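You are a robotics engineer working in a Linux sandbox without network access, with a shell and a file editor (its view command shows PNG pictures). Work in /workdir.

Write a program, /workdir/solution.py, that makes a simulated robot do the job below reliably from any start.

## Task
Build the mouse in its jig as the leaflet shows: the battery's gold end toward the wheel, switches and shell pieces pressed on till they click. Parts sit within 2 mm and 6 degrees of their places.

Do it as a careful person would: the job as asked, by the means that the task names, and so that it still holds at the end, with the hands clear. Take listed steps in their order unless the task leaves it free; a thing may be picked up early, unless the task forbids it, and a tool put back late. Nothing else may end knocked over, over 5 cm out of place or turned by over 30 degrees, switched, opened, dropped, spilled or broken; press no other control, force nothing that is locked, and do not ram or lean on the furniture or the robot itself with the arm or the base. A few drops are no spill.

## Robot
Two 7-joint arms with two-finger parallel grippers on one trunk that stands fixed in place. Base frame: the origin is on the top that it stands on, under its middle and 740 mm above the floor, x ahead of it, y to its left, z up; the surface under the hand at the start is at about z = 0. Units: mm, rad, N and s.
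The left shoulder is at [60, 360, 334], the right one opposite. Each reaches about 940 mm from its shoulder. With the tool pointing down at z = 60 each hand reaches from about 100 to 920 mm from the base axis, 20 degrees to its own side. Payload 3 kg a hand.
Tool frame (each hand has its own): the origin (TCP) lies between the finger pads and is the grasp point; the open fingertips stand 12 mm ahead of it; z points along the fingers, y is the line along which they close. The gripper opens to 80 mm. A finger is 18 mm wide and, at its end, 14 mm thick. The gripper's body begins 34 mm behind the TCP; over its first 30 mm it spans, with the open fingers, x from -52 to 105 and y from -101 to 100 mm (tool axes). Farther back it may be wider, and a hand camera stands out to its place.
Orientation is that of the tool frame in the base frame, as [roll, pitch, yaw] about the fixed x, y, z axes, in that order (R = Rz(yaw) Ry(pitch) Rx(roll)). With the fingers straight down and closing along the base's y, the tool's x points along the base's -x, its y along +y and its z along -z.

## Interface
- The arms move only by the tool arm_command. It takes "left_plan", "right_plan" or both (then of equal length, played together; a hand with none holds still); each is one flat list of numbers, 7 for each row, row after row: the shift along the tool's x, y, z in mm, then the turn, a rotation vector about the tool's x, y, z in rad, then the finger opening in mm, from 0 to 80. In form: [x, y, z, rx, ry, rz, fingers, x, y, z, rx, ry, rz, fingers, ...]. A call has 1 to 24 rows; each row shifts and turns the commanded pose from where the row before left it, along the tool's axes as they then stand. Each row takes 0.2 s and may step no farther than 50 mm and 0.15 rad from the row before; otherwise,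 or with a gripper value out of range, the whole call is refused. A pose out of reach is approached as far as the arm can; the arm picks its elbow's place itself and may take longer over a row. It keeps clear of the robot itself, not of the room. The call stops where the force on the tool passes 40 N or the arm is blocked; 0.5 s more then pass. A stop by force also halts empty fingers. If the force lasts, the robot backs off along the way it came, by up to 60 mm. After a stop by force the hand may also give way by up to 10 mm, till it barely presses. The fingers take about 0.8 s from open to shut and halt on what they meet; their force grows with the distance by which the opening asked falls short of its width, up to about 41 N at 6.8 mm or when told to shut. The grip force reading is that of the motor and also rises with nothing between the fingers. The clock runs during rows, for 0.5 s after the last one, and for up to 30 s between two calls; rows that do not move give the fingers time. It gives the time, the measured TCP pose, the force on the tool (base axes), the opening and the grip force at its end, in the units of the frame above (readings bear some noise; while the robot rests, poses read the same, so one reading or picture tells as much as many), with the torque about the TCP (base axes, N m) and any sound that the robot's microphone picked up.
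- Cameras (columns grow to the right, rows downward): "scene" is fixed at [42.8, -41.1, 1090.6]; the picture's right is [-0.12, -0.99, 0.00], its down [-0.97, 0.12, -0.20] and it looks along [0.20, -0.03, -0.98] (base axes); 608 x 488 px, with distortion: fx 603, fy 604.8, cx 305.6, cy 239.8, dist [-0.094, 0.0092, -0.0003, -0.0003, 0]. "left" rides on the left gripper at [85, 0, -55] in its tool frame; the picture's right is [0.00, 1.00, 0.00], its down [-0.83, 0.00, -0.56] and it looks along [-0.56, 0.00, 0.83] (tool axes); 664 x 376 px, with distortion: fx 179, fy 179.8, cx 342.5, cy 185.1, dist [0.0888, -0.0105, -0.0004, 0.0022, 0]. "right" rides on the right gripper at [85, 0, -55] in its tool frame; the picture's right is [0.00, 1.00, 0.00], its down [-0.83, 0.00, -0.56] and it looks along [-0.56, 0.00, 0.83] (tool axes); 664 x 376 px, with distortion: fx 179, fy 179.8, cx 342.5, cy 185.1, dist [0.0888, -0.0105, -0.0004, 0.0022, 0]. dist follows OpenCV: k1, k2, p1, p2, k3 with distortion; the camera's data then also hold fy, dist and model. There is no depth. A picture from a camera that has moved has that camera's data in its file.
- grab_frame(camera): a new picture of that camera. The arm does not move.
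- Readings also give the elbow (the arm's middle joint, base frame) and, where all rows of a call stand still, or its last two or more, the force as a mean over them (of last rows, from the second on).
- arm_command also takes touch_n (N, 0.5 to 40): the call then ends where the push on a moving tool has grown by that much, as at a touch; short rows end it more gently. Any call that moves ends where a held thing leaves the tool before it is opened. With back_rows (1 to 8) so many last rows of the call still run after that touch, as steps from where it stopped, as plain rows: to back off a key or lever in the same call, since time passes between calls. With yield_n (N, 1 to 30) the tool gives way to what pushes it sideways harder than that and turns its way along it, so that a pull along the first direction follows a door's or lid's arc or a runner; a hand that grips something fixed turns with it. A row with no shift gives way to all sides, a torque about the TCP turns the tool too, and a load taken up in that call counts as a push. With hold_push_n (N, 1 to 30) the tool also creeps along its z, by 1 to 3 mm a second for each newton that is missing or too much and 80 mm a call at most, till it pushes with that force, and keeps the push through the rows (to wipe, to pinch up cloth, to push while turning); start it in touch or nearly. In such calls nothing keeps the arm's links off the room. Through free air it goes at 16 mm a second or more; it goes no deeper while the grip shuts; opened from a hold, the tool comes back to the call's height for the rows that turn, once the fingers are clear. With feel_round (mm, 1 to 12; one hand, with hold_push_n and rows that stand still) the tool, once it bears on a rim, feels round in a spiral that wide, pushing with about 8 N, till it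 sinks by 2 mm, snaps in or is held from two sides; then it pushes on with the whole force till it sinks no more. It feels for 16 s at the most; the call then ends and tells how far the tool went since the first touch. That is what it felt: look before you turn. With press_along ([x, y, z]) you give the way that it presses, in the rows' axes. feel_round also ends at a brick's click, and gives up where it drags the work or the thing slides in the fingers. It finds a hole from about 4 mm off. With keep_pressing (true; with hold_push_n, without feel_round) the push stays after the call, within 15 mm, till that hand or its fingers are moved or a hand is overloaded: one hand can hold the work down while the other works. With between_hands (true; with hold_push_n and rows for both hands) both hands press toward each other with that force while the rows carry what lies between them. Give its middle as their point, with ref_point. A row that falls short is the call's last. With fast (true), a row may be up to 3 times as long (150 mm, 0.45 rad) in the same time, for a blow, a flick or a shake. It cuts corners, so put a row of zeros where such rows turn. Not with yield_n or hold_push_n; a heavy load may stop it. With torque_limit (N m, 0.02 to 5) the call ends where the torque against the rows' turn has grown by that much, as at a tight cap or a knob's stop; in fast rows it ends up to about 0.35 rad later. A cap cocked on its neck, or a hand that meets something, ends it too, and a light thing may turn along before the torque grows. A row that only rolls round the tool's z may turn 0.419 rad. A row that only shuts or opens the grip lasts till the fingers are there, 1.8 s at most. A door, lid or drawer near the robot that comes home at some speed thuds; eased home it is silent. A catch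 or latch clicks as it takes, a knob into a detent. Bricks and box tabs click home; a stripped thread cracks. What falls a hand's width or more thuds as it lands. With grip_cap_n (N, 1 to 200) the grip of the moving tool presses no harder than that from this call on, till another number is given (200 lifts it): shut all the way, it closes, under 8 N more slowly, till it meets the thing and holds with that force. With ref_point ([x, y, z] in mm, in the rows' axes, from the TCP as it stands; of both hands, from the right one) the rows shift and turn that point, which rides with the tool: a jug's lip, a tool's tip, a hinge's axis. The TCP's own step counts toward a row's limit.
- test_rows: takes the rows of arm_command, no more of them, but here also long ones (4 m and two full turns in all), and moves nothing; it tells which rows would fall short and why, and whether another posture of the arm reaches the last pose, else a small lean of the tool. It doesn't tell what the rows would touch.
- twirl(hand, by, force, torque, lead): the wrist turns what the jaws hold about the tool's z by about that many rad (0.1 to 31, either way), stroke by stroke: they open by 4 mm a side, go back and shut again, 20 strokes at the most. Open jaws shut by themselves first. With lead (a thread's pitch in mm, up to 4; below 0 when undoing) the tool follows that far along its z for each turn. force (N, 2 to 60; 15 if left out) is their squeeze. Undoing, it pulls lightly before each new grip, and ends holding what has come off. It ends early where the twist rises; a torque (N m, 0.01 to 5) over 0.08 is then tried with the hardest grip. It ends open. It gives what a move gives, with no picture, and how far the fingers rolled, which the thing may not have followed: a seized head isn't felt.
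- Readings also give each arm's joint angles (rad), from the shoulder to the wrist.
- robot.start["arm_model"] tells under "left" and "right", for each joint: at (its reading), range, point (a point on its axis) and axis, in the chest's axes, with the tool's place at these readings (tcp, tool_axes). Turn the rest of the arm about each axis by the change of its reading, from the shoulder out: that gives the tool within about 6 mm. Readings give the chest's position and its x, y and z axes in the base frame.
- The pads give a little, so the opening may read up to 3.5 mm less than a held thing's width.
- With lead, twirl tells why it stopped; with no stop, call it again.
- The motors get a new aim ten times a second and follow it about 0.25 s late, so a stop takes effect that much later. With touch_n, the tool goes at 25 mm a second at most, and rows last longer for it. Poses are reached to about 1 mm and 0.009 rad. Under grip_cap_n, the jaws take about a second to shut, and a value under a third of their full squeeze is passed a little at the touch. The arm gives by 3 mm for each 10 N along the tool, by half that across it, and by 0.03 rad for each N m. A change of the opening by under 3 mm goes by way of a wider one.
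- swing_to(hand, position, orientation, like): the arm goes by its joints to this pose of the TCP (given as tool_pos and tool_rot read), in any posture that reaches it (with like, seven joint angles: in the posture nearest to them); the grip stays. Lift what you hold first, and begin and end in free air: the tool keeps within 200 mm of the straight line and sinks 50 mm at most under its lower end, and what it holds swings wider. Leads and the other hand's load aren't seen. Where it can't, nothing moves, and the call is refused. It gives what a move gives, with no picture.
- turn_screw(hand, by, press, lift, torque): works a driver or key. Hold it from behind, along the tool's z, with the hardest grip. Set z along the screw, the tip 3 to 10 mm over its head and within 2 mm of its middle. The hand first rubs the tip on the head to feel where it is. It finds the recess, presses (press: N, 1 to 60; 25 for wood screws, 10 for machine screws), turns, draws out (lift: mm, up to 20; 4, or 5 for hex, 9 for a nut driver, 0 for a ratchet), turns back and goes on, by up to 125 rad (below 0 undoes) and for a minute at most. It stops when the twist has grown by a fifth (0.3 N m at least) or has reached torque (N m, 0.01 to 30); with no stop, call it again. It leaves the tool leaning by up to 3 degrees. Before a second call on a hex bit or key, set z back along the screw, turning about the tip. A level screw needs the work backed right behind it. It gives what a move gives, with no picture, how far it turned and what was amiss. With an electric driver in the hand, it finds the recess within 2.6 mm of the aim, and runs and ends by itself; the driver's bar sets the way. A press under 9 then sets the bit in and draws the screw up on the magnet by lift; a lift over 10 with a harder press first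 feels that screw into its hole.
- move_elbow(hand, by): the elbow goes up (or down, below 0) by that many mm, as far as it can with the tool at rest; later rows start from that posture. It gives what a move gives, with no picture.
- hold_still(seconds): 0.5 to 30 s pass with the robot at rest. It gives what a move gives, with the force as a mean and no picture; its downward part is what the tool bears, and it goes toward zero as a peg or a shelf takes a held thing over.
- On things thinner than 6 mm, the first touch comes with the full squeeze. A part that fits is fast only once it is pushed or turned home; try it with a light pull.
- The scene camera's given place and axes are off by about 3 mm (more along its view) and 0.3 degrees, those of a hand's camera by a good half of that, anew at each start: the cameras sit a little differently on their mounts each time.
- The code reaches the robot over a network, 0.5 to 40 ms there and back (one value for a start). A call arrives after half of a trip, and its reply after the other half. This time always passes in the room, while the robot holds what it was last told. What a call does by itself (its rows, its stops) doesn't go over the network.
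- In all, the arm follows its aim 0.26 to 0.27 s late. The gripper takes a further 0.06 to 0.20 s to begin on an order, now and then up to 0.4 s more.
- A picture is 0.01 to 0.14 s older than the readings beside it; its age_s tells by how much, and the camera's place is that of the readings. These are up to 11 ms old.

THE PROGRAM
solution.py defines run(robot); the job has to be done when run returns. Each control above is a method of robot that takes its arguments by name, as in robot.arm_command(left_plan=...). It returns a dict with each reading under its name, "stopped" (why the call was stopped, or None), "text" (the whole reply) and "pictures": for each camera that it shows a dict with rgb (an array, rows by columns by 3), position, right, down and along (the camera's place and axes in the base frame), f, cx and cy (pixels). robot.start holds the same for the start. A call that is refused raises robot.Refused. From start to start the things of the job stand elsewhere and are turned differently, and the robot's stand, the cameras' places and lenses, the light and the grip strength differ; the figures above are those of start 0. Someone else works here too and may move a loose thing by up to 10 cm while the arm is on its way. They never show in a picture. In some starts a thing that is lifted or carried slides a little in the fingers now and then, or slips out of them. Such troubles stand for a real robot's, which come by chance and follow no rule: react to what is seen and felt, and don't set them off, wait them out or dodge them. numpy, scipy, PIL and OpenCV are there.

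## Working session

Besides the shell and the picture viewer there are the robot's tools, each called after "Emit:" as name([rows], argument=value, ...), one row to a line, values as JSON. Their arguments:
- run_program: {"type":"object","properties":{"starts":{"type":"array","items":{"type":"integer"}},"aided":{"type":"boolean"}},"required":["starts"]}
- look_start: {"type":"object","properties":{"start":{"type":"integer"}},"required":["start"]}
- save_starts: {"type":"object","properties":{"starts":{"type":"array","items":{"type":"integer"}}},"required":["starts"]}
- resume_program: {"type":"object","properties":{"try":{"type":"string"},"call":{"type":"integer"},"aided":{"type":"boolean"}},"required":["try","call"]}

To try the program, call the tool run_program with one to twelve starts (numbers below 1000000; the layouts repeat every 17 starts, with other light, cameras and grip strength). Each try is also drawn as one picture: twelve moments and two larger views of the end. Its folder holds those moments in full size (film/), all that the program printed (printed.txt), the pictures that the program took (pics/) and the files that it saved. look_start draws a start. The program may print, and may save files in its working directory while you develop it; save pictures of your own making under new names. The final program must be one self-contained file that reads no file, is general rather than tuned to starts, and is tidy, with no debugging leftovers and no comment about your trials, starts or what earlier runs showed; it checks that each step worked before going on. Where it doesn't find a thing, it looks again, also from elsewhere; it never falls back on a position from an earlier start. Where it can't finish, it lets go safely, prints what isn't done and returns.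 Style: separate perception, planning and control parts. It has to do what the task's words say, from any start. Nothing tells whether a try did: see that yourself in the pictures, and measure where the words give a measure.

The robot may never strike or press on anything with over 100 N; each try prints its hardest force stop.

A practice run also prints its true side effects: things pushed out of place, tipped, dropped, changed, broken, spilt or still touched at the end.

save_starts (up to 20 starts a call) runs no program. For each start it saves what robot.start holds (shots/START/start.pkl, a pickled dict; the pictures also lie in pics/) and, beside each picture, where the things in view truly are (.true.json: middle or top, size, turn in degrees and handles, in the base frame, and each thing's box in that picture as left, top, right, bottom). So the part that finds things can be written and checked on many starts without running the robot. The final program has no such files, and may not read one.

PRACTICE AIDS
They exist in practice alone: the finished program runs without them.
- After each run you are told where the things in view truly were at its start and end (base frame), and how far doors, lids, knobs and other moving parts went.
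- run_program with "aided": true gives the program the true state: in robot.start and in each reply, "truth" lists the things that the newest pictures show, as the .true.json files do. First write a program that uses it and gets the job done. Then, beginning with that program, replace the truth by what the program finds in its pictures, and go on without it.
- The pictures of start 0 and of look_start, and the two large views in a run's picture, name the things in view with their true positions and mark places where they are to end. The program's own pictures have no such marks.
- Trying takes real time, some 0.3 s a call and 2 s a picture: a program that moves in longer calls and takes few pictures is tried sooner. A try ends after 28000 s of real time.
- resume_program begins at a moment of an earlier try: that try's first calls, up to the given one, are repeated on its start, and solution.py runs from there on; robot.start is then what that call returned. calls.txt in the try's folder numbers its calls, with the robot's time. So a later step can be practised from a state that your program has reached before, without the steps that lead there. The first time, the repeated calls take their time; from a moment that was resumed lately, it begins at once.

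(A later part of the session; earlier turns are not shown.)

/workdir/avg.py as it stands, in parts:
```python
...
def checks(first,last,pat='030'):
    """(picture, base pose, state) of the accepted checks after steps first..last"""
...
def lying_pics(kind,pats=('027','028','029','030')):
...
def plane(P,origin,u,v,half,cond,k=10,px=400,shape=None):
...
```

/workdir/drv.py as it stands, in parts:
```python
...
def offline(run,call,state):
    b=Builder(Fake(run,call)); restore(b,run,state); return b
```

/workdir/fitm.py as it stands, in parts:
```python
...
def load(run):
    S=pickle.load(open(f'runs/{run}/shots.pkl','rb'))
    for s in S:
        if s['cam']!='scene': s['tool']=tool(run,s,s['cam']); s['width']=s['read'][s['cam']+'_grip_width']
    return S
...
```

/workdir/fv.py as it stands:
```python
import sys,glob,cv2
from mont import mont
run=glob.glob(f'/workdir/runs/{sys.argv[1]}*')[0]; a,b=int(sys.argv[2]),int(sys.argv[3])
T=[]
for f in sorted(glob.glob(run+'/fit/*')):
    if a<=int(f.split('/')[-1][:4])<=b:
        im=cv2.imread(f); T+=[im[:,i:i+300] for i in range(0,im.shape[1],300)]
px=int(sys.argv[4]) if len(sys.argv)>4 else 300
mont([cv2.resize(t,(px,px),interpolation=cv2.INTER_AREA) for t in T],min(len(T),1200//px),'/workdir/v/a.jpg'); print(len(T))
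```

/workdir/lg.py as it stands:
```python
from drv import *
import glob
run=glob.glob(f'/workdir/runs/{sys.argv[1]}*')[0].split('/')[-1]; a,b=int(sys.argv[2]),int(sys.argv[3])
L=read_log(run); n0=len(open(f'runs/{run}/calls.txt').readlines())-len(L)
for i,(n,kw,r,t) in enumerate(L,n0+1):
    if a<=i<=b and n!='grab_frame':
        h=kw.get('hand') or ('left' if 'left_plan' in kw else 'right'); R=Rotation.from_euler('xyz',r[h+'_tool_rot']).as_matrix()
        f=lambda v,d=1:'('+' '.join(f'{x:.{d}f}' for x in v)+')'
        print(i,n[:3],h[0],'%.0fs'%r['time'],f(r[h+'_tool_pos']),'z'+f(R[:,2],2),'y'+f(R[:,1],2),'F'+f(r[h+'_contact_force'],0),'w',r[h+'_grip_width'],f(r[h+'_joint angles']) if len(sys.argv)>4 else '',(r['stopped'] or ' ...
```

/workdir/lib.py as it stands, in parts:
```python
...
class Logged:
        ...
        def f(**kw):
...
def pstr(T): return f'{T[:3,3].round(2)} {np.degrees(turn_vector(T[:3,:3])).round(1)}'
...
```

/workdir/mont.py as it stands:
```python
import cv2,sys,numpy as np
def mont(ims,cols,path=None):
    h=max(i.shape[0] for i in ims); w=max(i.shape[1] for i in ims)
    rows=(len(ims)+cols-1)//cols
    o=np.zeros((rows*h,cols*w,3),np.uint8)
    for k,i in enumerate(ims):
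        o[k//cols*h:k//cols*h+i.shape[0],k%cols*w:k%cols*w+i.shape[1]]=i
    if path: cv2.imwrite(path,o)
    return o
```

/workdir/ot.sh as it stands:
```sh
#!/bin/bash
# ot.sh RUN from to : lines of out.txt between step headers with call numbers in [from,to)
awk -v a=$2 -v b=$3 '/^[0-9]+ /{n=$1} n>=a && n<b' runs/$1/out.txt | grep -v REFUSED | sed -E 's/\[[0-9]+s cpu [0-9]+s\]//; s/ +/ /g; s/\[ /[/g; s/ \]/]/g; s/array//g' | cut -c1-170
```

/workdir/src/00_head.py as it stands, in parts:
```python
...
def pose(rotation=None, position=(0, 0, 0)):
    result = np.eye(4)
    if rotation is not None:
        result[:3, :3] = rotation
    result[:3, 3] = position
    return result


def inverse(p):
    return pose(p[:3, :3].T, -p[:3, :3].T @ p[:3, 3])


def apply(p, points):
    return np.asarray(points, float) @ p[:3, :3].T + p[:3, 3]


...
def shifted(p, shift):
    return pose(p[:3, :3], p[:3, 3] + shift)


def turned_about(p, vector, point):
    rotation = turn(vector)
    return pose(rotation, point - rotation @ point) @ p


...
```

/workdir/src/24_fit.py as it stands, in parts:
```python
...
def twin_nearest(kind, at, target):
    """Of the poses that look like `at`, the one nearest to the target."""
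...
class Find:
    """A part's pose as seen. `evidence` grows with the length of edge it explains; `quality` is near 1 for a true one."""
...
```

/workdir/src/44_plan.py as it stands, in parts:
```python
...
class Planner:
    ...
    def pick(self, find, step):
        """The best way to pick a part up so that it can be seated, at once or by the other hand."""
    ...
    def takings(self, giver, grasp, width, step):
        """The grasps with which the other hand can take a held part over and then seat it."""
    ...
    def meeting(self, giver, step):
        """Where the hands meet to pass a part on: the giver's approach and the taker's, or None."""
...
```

View /workdir/v/a.jpg

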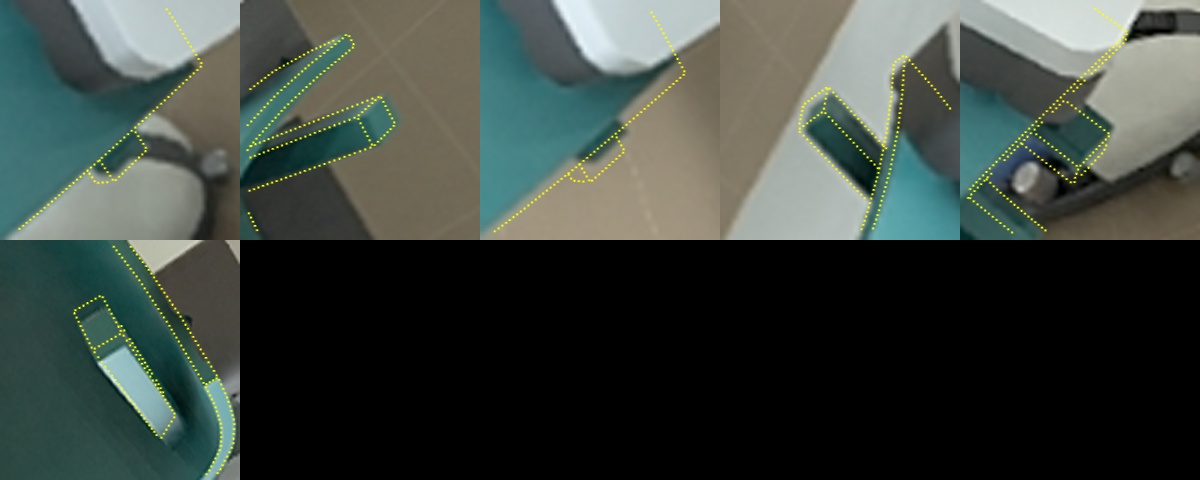

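```bash
cd /workdir && python - <<'EOF'
import json,glob
d=json.load(open(glob.glob(f'/workdir/shots/8/pics/*scene.true.json')[0])); d=d if isinstance(d,list) else d['things']
print({t['name']:t['size'] for t in d})
EOF
cat > t5.py <<'EOF'
from avg import *
B=list(lying_pics(BATTERY)); 
B=[(p,twin_nearest(BATTERY,T,pose(np.column_stack([np.cross(T[:3,1],Z),T[:3,1],Z])))) for p,T in B]
T=[plane(B,(0,24,0),X,Y,9,lambda d:d[2]>.85 and abs(d[1])<.35,shape=BATTERY.shape,px=300),plane(B,(0,-24,0),X,Y,9,lambda d:d[2]>.85 and abs(d[1])<.3,shape=BATTERY.shape,px=300)]; del B
P=[(p,B) for p,B,s in checks(0,4,'0[23][09]')]
T+=[plane(P,(0,-48,z),X,Y,10,lambda d:d[2]>.5,px=300) for z in(8,13)]
T+=[plane(P,(0,2,13),X,Y,7,lambda d:d[2]>.5,px=300)]
P=[(p,B) for p,B,s in checks(1,3,'0[23][09]')]
T+=[plane(P,(0,34,27),X,Y,10,lambda d:d[2]>.5,px=300)]
P=[(p,B) for p,B,s in checks(4,7,'0[23][09]')]
T+=[plane(P,(0,34,25),X,Y,14,lambda d:d[2]>.8,px=300)]
P=[(p,s['jig']) for p,B,s in checks(0,3,'0[23][09]')]
T+=[plane(P,(-85,5,15),X,Y,14,lambda d:d[2]>.5,px=300)]
mont(T,4,'v/a.jpg')
EOF
python t5.py 2>&1 | tail -12 | cut -c1-700 | xargs
```

```text
{'sensor lens': [18.0, 12.0, 15.0], 'mouse circuit board': [44.0, 40.0, 19.0], 'steel weight': [11.0, 11.0, 14.0], 'scroll wheel': [14.0, 24.0, 24.0], 'mouse battery': [14.0, 50.0, 14.0], 'red microswitch': [6.0, 13.0, 9.0], 'nose strip': [9.0, 9.0, 25.0], 'orange speed key': [9.0, 16.0, 28.0], 'left mouse button': [23.0, 51.0, 36.0], 'right mouse button': [23.0, 51.0, 36.0], 'teal palm cover': [56.0, 61.0, 36.0], 'mouse leaflet': [420.0, 193.0, 265.0], 'brown work board': [800.0, 320.0, 29.0], 'grey mouse base': [56.0, 112.0, 14.0]}
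26 25 73 58 98 60 43 60
```

View /workdir/v/a.jpg

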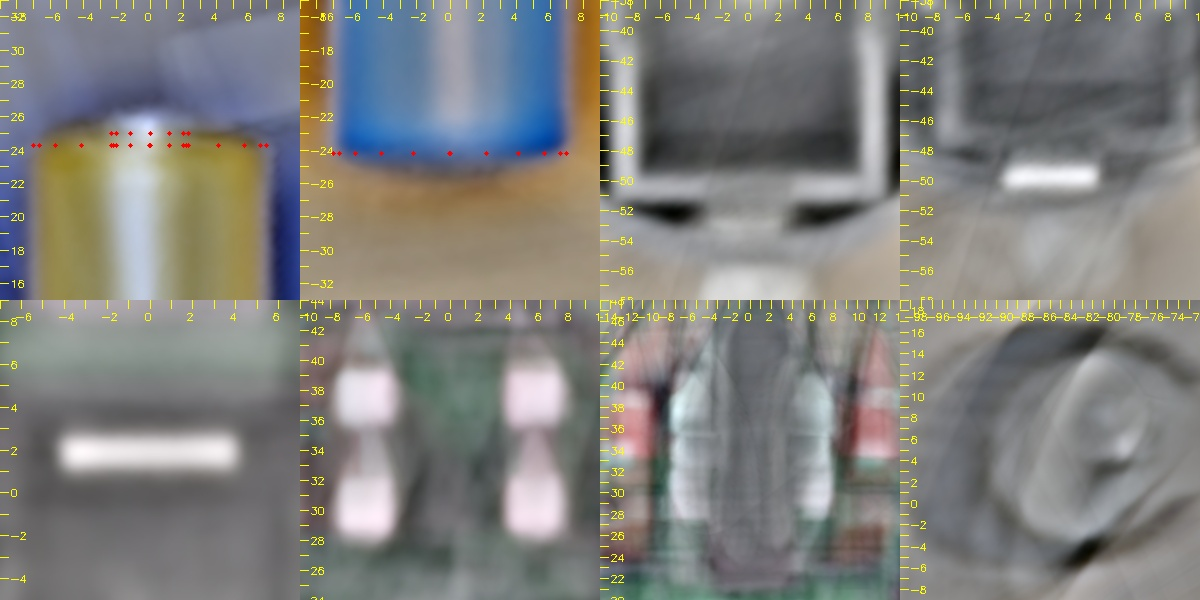

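```bash
cd /workdir && grep -e lens -e weight runs/030_start45/out.txt | cut -c1-150 | head; ls runs/030_start45/fit | awk -F_ '$1>140&&$1<170' | xargs; python fv.py 030_start45 145 167 200; python lg.py 030_start45 146 152
```

```text
  examined 92 [421.  20.  17.] 101 2 False ('weight', array([416.1,  17.8,  18.4]), 0.97)
  examined 98 [123. -47.   5.] 50 2 False ('lens', array([122. , -46.1,   7.3]), 0.88)
  examined 117 [95. -1.  4.] 21 2 False ('weight', array([101.4,  -1.8,   7. ]), 0.76)
145 lens  [300s cpu 49s]
152 lens  [311s cpu 51s]
  examined 424 [162. -62.  19.] 89 2 False ('weight', array([123.5, -45.5,   6.7]), 0.96)
  examined 424 [162. -62.  19.] 31 2 False ('weight', array([132.8, -57.5,  17.7]), 0.7)
Stopped at the lens: it was not found. Not fitted: lens, circuit board, switch, switch, wheel, battery, weight, weight, speed key, nose strip, left bu
0145_079.jpg 0145_080.jpg 0145_081.jpg 0145_082.jpg 0145_083.jpg 0145_084.jpg 0148_085.jpg 0156_086.jpg 0164_087.jpg 0164_088.jpg 0164_089.jpg 0164_090.jpg 0167_091.jpg 0167_092.jpg 0167_093.jpg 0167_094.jpg 0167_095.jpg 0167_096.jpg 0167_097.jpg 0167_098.jpg
47
146 swi l 241s (196.8 -50.4 109.5) z(-0.19 0.20 -0.96) y(-0.74 -0.67 -0.00) F(-0 0 -1) w 80.2   
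147 arm l 242s (126.9 -52.6 55.7) z(-0.19 0.21 -0.96) y(-0.74 -0.68 -0.00) F(0 0 -0) w 16.5   
149 arm l 243s (123.2 -47.3 37.5) z(-0.19 0.20 -0.96) y(-0.74 -0.68 0.00) F(-1 -0 0) w 16.5   
150 swi l 244s (122.4 -46.5 33.8) z(-0.19 0.20 -0.96) y(-0.74 -0.68 0.00) F(-1 0 -1) w 16.5   
151 swi l 244s (121.0 -45.0 26.0) z(-0.18 0.21 -0.96) y(-0.74 -0.68 -0.01) F(0 0 10) w 16.5   
152 arm l 246s (196.6 -50.8 110.2) z(-0.19 0.21 -0.96) y(-0.74 -0.68 -0.00) F(-0 0 -0) w 16.5   
```

View /workdir/v/a.jpg

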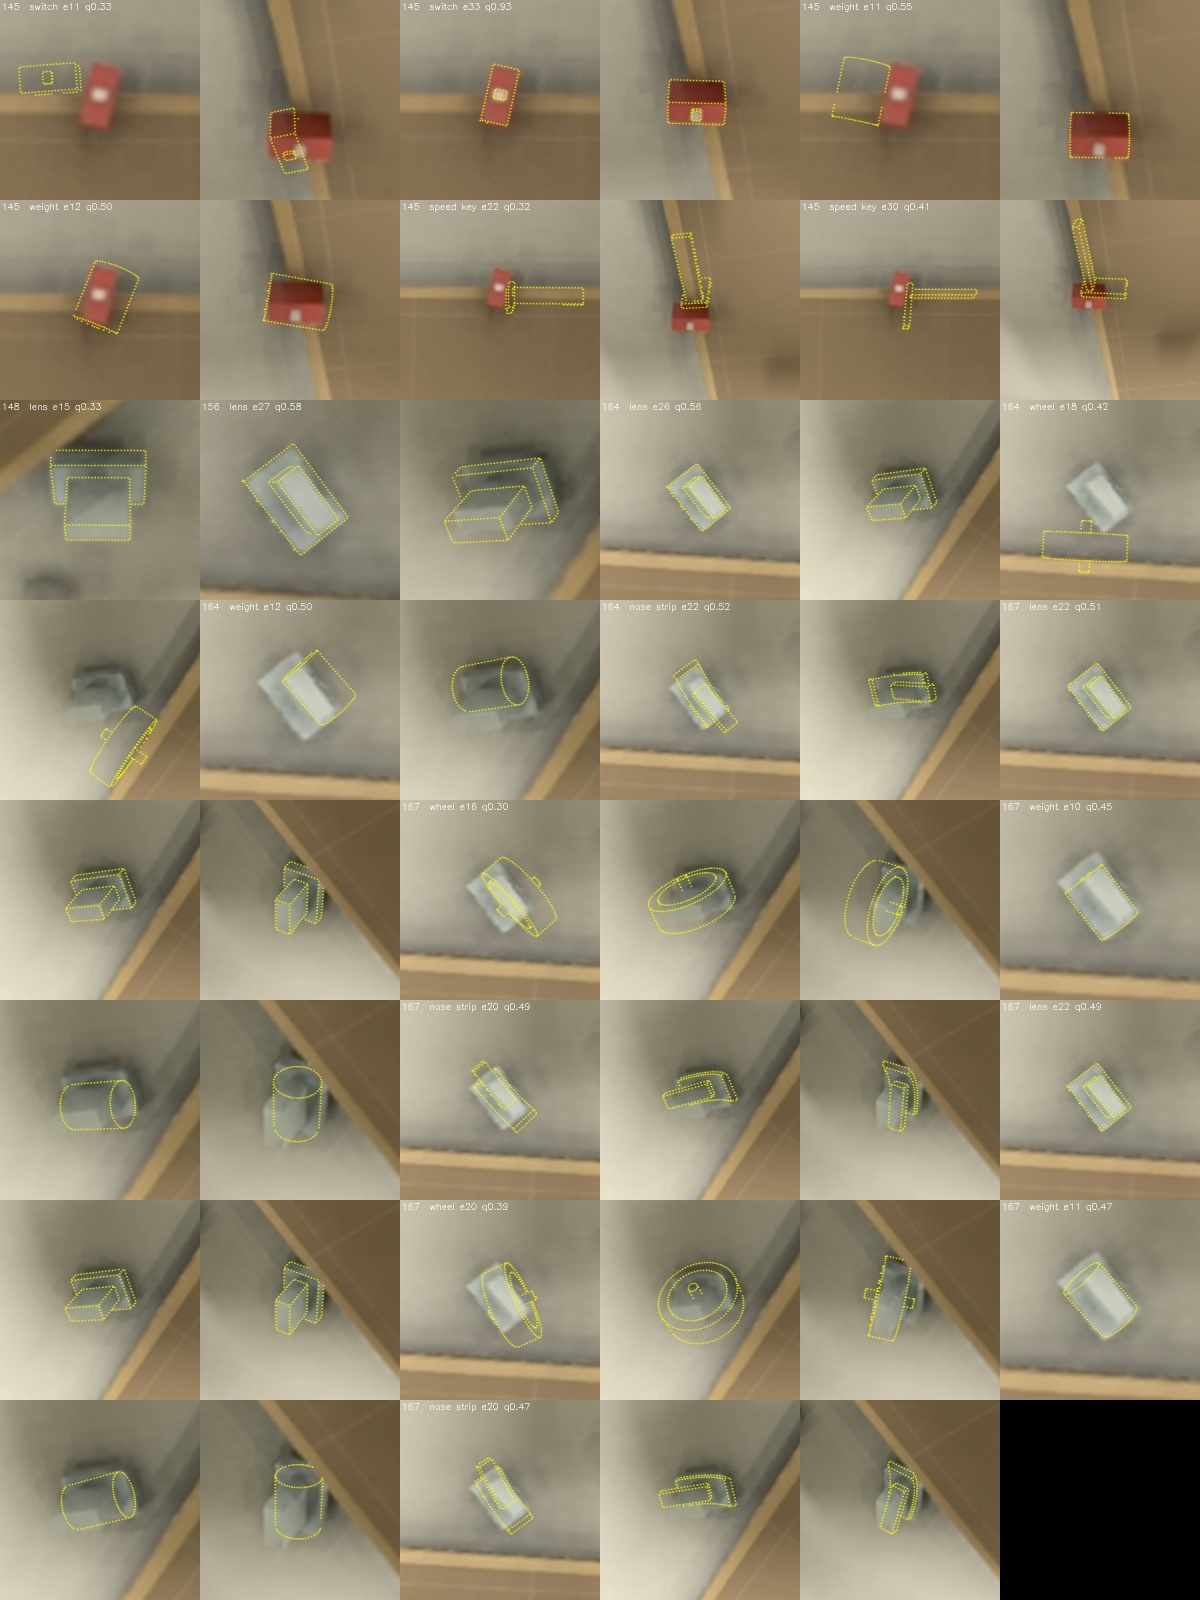

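```bash
cd /workdir && ./ot.sh 030_start47 100 400 | grep -v -e "held 1" -e base | awk '/poke/{c++; if(c>3) next} !/poke/{c=0} 1'; ./ot.sh 030_start47 518 560; python lg.py 030_start47 560 569 j
```

```text
135 lens 
 again 0.88 0.27 cost 1.6
 grasp left [0.3 0.12 -0.44] [0.2 0.2 -0.] width 4.2 of 4.8 [0. 0.3 -0.3]
 hover 149 left [0.24 0.14 21.66] [179.1 -0. -1.8]
 poke [0.25 0.3 1.33] False 4.2
 poke [0. 0.36 0.83] False 4.2
161 circuit board 
 again 0.83 0.34 cost 17.1
 grasp left [-0.24 -0.22 0.28] [0. -0. -0.1] width 9.3 of 10.0 [0.2 -0.6 0.8]
 held 3 [1.65 -0.09 1.56] [1.1 7.4 1.4] 113 0.74 9.3
 hover 188 left [3.11 34.05 25.93] [2.2 -142.3 0.2]
 poke [0.16 0.03 0.38] False 9.3
199 switch 
 again 0.85 0.21 cost 15.3
 grasp right [0.16 0.09 0.24] [0. 0.1 -0.1] width 5.2 of 5.9 [0.1 -0.5 0.7]
 laid 213 [390. 26. 17.] [0.09 1.05 -1.23] [0. 0.2 -0.2] [0. 0. 1.]
 examined 220 [390. 26. 17.] 81 2 False ('switch', ([390.1, 26. , 16.7]), 1.01)
 again 0.71 0.11 cost 2.9
 grasp left [0.1 -0.28 0.38] [0.1 -0.1 0.2] width 11.3 of 12.7 [-0.3 0.1 0.5]
 hover 232 left [-5.59 -0.06 16.58] [0. 178. 0.5]
 poke [0.39 -0.06 -0.19] True 11.3
242 switch 
 again 0.6 0.25 cost 1.5
 grasp left [0.11 -0.44 -0.19] [0.2 0.2 -0.1] width 5.0 of 13.6 [0.4 0. 0.6]
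 laid 253 [390. 24. 17.] [0.5 -1.08 -1.36] [-0. -0. 0.1] [-0.03 -0.05 1.]
 examined 260 [390. 24. 17.] 83 2 False ('switch', ([389.4, 23.5, 16.6]), 1.02)
 again 0.76 0.13 cost 2.9
 grasp left [0.46 -0.15 -0.11] [-0. 0. 0.1] width 11.7 of 12.7 [0.3 -0.2 -0.6]
 hover 272 left [5.72 -0.19 16.1] [-0. 178.9 1.8]
 poke [0.14 0.52 -0.] True 11.7
282 wheel 
 review 288 [-0.15 1.85 -0.23] [11.7 0. -3.6] 0.69
 again 0.28 0.1 cost 1.8
 grasp left [0.21 -0.27 0.08] [-0. 0.3 0.1] width 6.3 of 7.2 [-1. 0.1 0.4]
 hover 299 left [-1.45 0.16 17.09] [123. 123. 9.7]
 poke [0.51 1.1 13.93] False 6.0
 poke [-0.59 0.69 14.13] False 6.0
 poke [1.22 -0.1 13.53] False 6.0
!! 336 it did not go into its seat
337 wheel 
 held 3 [0.69 1.99 -0.17] [-1.6 -0.2 1.3] 34 0.79 6.0
 hover 353 left [-2.9 -0.6 16.71] [122.4 125.4 8.1]
 poke [0.84 -0.25 6.01] False 6.0
363 battery 
 again 0.95 0.25 cost 1.7
 grasp right [0.22 0.32 0.47] [0.1 -0.1 -0.2] width 12.9 of 14.0 [0.1 0.3 0.]
 hover 375 right [1.12 0.41 10.01] [123.9 -123.9 -6.6]
 poke [-0.01 0.46 5.52] False 12.9
 press [0.11 0.27 4.04] [-0.2 0.2 0.1] False [-0. -24.7 28.6]
518 speed key 
 in mouse 527 [(([-0., 16., 18.]), 0.97), (([-0., 17., 18.]), 0.98)]
 again 0.7 0.24 cost 1.3
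 grasp left [-0.09 -0.3 -0.04] [-0. -0. 0.] width 9.2 of 9.0 [-0.5 1. 0.2]
 held 3 [0.42 -0.43 0.31] [0.9 1. -0.4] 42 0.85 9.2
 laid 553 [390. 24. 26.] [0.38 -1.21 -1.25] [0. 0.1 0.2] [-0. -0. 1.]
 examined 560 [390. 24. 26.] 222 2 False ('speed key', ([386.1, 16.6, 14.3]), 0.99)
 again 0.9 0.2 cost 4.2
!! 567 the left arm stopped in a swing: stopped (left hand): the force on the tool passed its limit at 40 N (the readings are from after the stop); the commanded pose is 
561 swi l 1008s (370.1 -12.7 120.7) z(-0.17 0.08 -0.98) y(0.02 -1.00 -0.08) F(-1 0 0) w 14.1 (0.8 0.3 0.1 2.3 0.1 0.7 -2.3)  
562 swi l 1010s (371.4 25.4 109.7) z(0.00 -0.00 -1.00) y(0.87 -0.50 0.00) F(-1 0 1) w 14.1 (0.9 0.2 -0.0 2.5 0.0 0.4 -1.3)  
563 arm l 1011s (392.2 25.5 60.9) z(-0.00 0.00 -1.00) y(0.86 -0.50 -0.00) F(1 -1 0) w 14.1 (0.8 0.3 -0.0 2.5 0.0 0.3 -1.3)  
565 arm l 1013s (390.8 24.8 40.9) z(0.00 -0.00 -1.00) y(0.86 -0.50 0.00) F(-0 0 -0) w 14.1 (0.8 0.4 -0.0 2.5 0.0 0.3 -1.3)  
566 swi l 1013s (391.7 25.0 36.6) z(-0.00 0.00 -1.00) y(0.86 -0.50 -0.00) F(1 1 -2) w 14.1 (0.8 0.4 -0.0 2.5 0.0 0.3 -1.3)  
567 swi l 1014s (391.5 25.3 24.2) z(-0.00 0.00 -1.00) y(0.86 -0.50 -0.00) F(0 -0 0) w 14.1 (0.8 0.4 -0.0 2.5 0.0 0.2 -1.3)  the force on the tool passed its limit at 40 N (t 
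568 arm l 1016s (392.7 26.6 109.1) z(0.00 -0.00 -1.00) y(0.86 -0.50 0.00) F(1 -0 0) w 14.1 (0.8 0.2 -0.0 2.5 0.0 0.4 -1.3)  
569 swi l 1020s (379.9 469.7 470.0) z(0.00 -0.00 -1.00) y(0.00 1.00 -0.00) F(0 1 0) w 14.1 (-0.3 -0.7 -0.0 2.4 -0.0 1.5 -0.3)  
```

```bash
cd /workdir && sed -n 40,84p src/10_mesh.py; cat > t5.py <<'EOF'
from drv import *
for run,n,k,d,r in(('030_start41',379,8,(0.25,0.03,-0.9),(0.4,-3.5,-0.6)),('030_start42',376,8,(0,0,-.9),(0,-3,0)),('030_start48',599,10,(0,0,0),(0,0,0))):
    b=offline(run,n,n); s=STEPS[k]; f=[f for f in b.bench.loose if f.kind is s.kind][0]; a=b.planner.pick(f,s); arm=a.arm
    H=inverse(a.path[-1])@f.pose; arm.readings[arm.side+'_grip_width']=a.width-.7
    print(run,a.cost,pstr(inverse(H)))
    for e in (0,1,-1):
        H2=shifted(turned_about(H,np.radians((0,-3.5*e,0)),apply(H,f.kind.shape.centre)),np.array(d)*abs(e)); arm.held=Find(f.kind,H2)
        t=b.planner.takings(arm,inverse(H2),arm.width,s); print('  ',e,np.sort(t.costs)[:6],bool(b.planner.meeting(arm,s)))
EOF
python t5.py; ./ot.sh 030_start48 599 600 | head -5;  ./ot.sh 030_start42 376 377 | head -5
```

```text
class Shape:
    """A rigid thing made of solids, with what is needed to draw it and to keep clear of it."""

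    def __init__(self, solids):
        starts = np.cumsum([0] + [len(vertices) for vertices, _, _ in solids])
        self.vertices = np.concatenate([vertices for vertices, _, _ in solids])
        self.triangles = np.concatenate([solid[1] + start for solid, start in zip(solids, starts)])
        self.colours = np.concatenate([np.full(len(triangles), colour) for _, triangles, colour in solids])
        a, b, c = self.vertices[self.triangles.T]
        self.areas = np.linalg.norm(np.cross(b - a, c - a), axis=1) / 2
        self.normals = unit(np.cross(b - a, c - a))
        self.levels = (self.normals * a).sum(1)
        self.centre = (self.vertices.min(0) + self.vertices.max(0)) / 2
        self.radius = np.linalg.norm(self.vertices - self.centre, axis=1).max()

    def edges(self):
        """The ends of each edge, the two triangles that meet there, and whether it is sharp."""
        ends = np.sort(self.triangles[:, [[0, 1], [1, 2], [2, 0]]].reshape(-1, 2), 1)
        order = np.lexsort(ends.T)
        faces = (order // 3).reshape(-1, 2)
        bend = (self.normals[faces[:, 0]] * self.normals[faces[:, 1]]).sum(1)
        bent = bend < 1 - 1e-7
        return ends[order[::2]][bent], faces[bent], bend[bent] < 0.8

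    def skin(self):
        """Points all over the surface, about a millimetre apart."""
        points = []
        for corners in self.vertices[self.triangles]:
            steps = int(np.linalg.norm(corners - np.roll(corners, 1, 0), axis=1).max()) + 1
            i, j = np.tril_indices(steps + 1)
            points.append(np.c_[steps - i, i - j, j] @ corners / steps)
        points = np.concatenate([self.vertices] + points)
        return points[np.unique(np.round(points), axis=0, return_index=True)[1]]

    def rests(self):
        """The directions that point up when the thing lies still on a table."""
        corners = self.vertices[self.triangles]
        volumes = np.linalg.det(corners)
        faces = ConvexHull(self.vertices - volumes @ corners.sum(1) / (4 * volumes.sum())).equations
        ups = -faces[np.argsort(-faces[:, 3].round(3), kind="stable"), :3]
        return [up for i, up in enumerate(ups) if (ups[:i] @ up < 0.93).all()]
030_start41 3.799459510195389 [-9.57  0.34  5.74] [ 1.6 94.4 -1.6]
   0 [1.11 1.13 1.16 1.18 1.42 1.44] True
   1 [inf inf inf inf inf inf] False
   -1 [0.8  0.82 0.91 0.93 1.03 1.08] True
030_start42 15.756508854642618 [-10.69  -5.61  23.32] [140.7   7.  107.8]
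   0 [inf inf inf inf inf inf] False
   1 [inf inf inf inf inf inf] False
   -1 [inf inf inf inf inf inf] False
030_start48 3.740174196681551 [-10.44  13.17   6.13] [ -6.8 -72.3  -5.2]
   0 [1.78 1.8  1.98 1.99 2.78 2.99] True
   1 [inf inf inf inf inf inf] False
   -1 [1.38 1.57 1.7  1.72 1.77 1.78] True
599 left button 
 again 1.01 0.09 cost 3.7
 grasp right [0.61 -0.58 0.39] [-0.1 0.1 -0.] width 8.7 of 10.0 [0.7 -0.1 -0.7]
 held 3 [0.26 0.4 -1.8] [-6.9 -0. -0.1] 34 0.29 8.7
 laid 626 [360. -45. 21.] [0.04 -0.13 -1.87] [-0.1 -0. 0.3] [0.95 -0.02 -0.3]
376 speed key 
 again 0.83 0.11 cost 15.8
 grasp left [0.02 0.33 0.31] [0.1 -0.1 0.2] width 15.6 of 16.3 [-0.3 0.1 1.8]
 held 3 [-0.23 -0.14 -0.42] [1.1 -0.4 0.] 43 0.85 15.7
 laid 403 [411. 5. 16.] [0.7 -0.13 -0.29] [-0.1 0.1 0.1] [-1. 0. 0.07]
```

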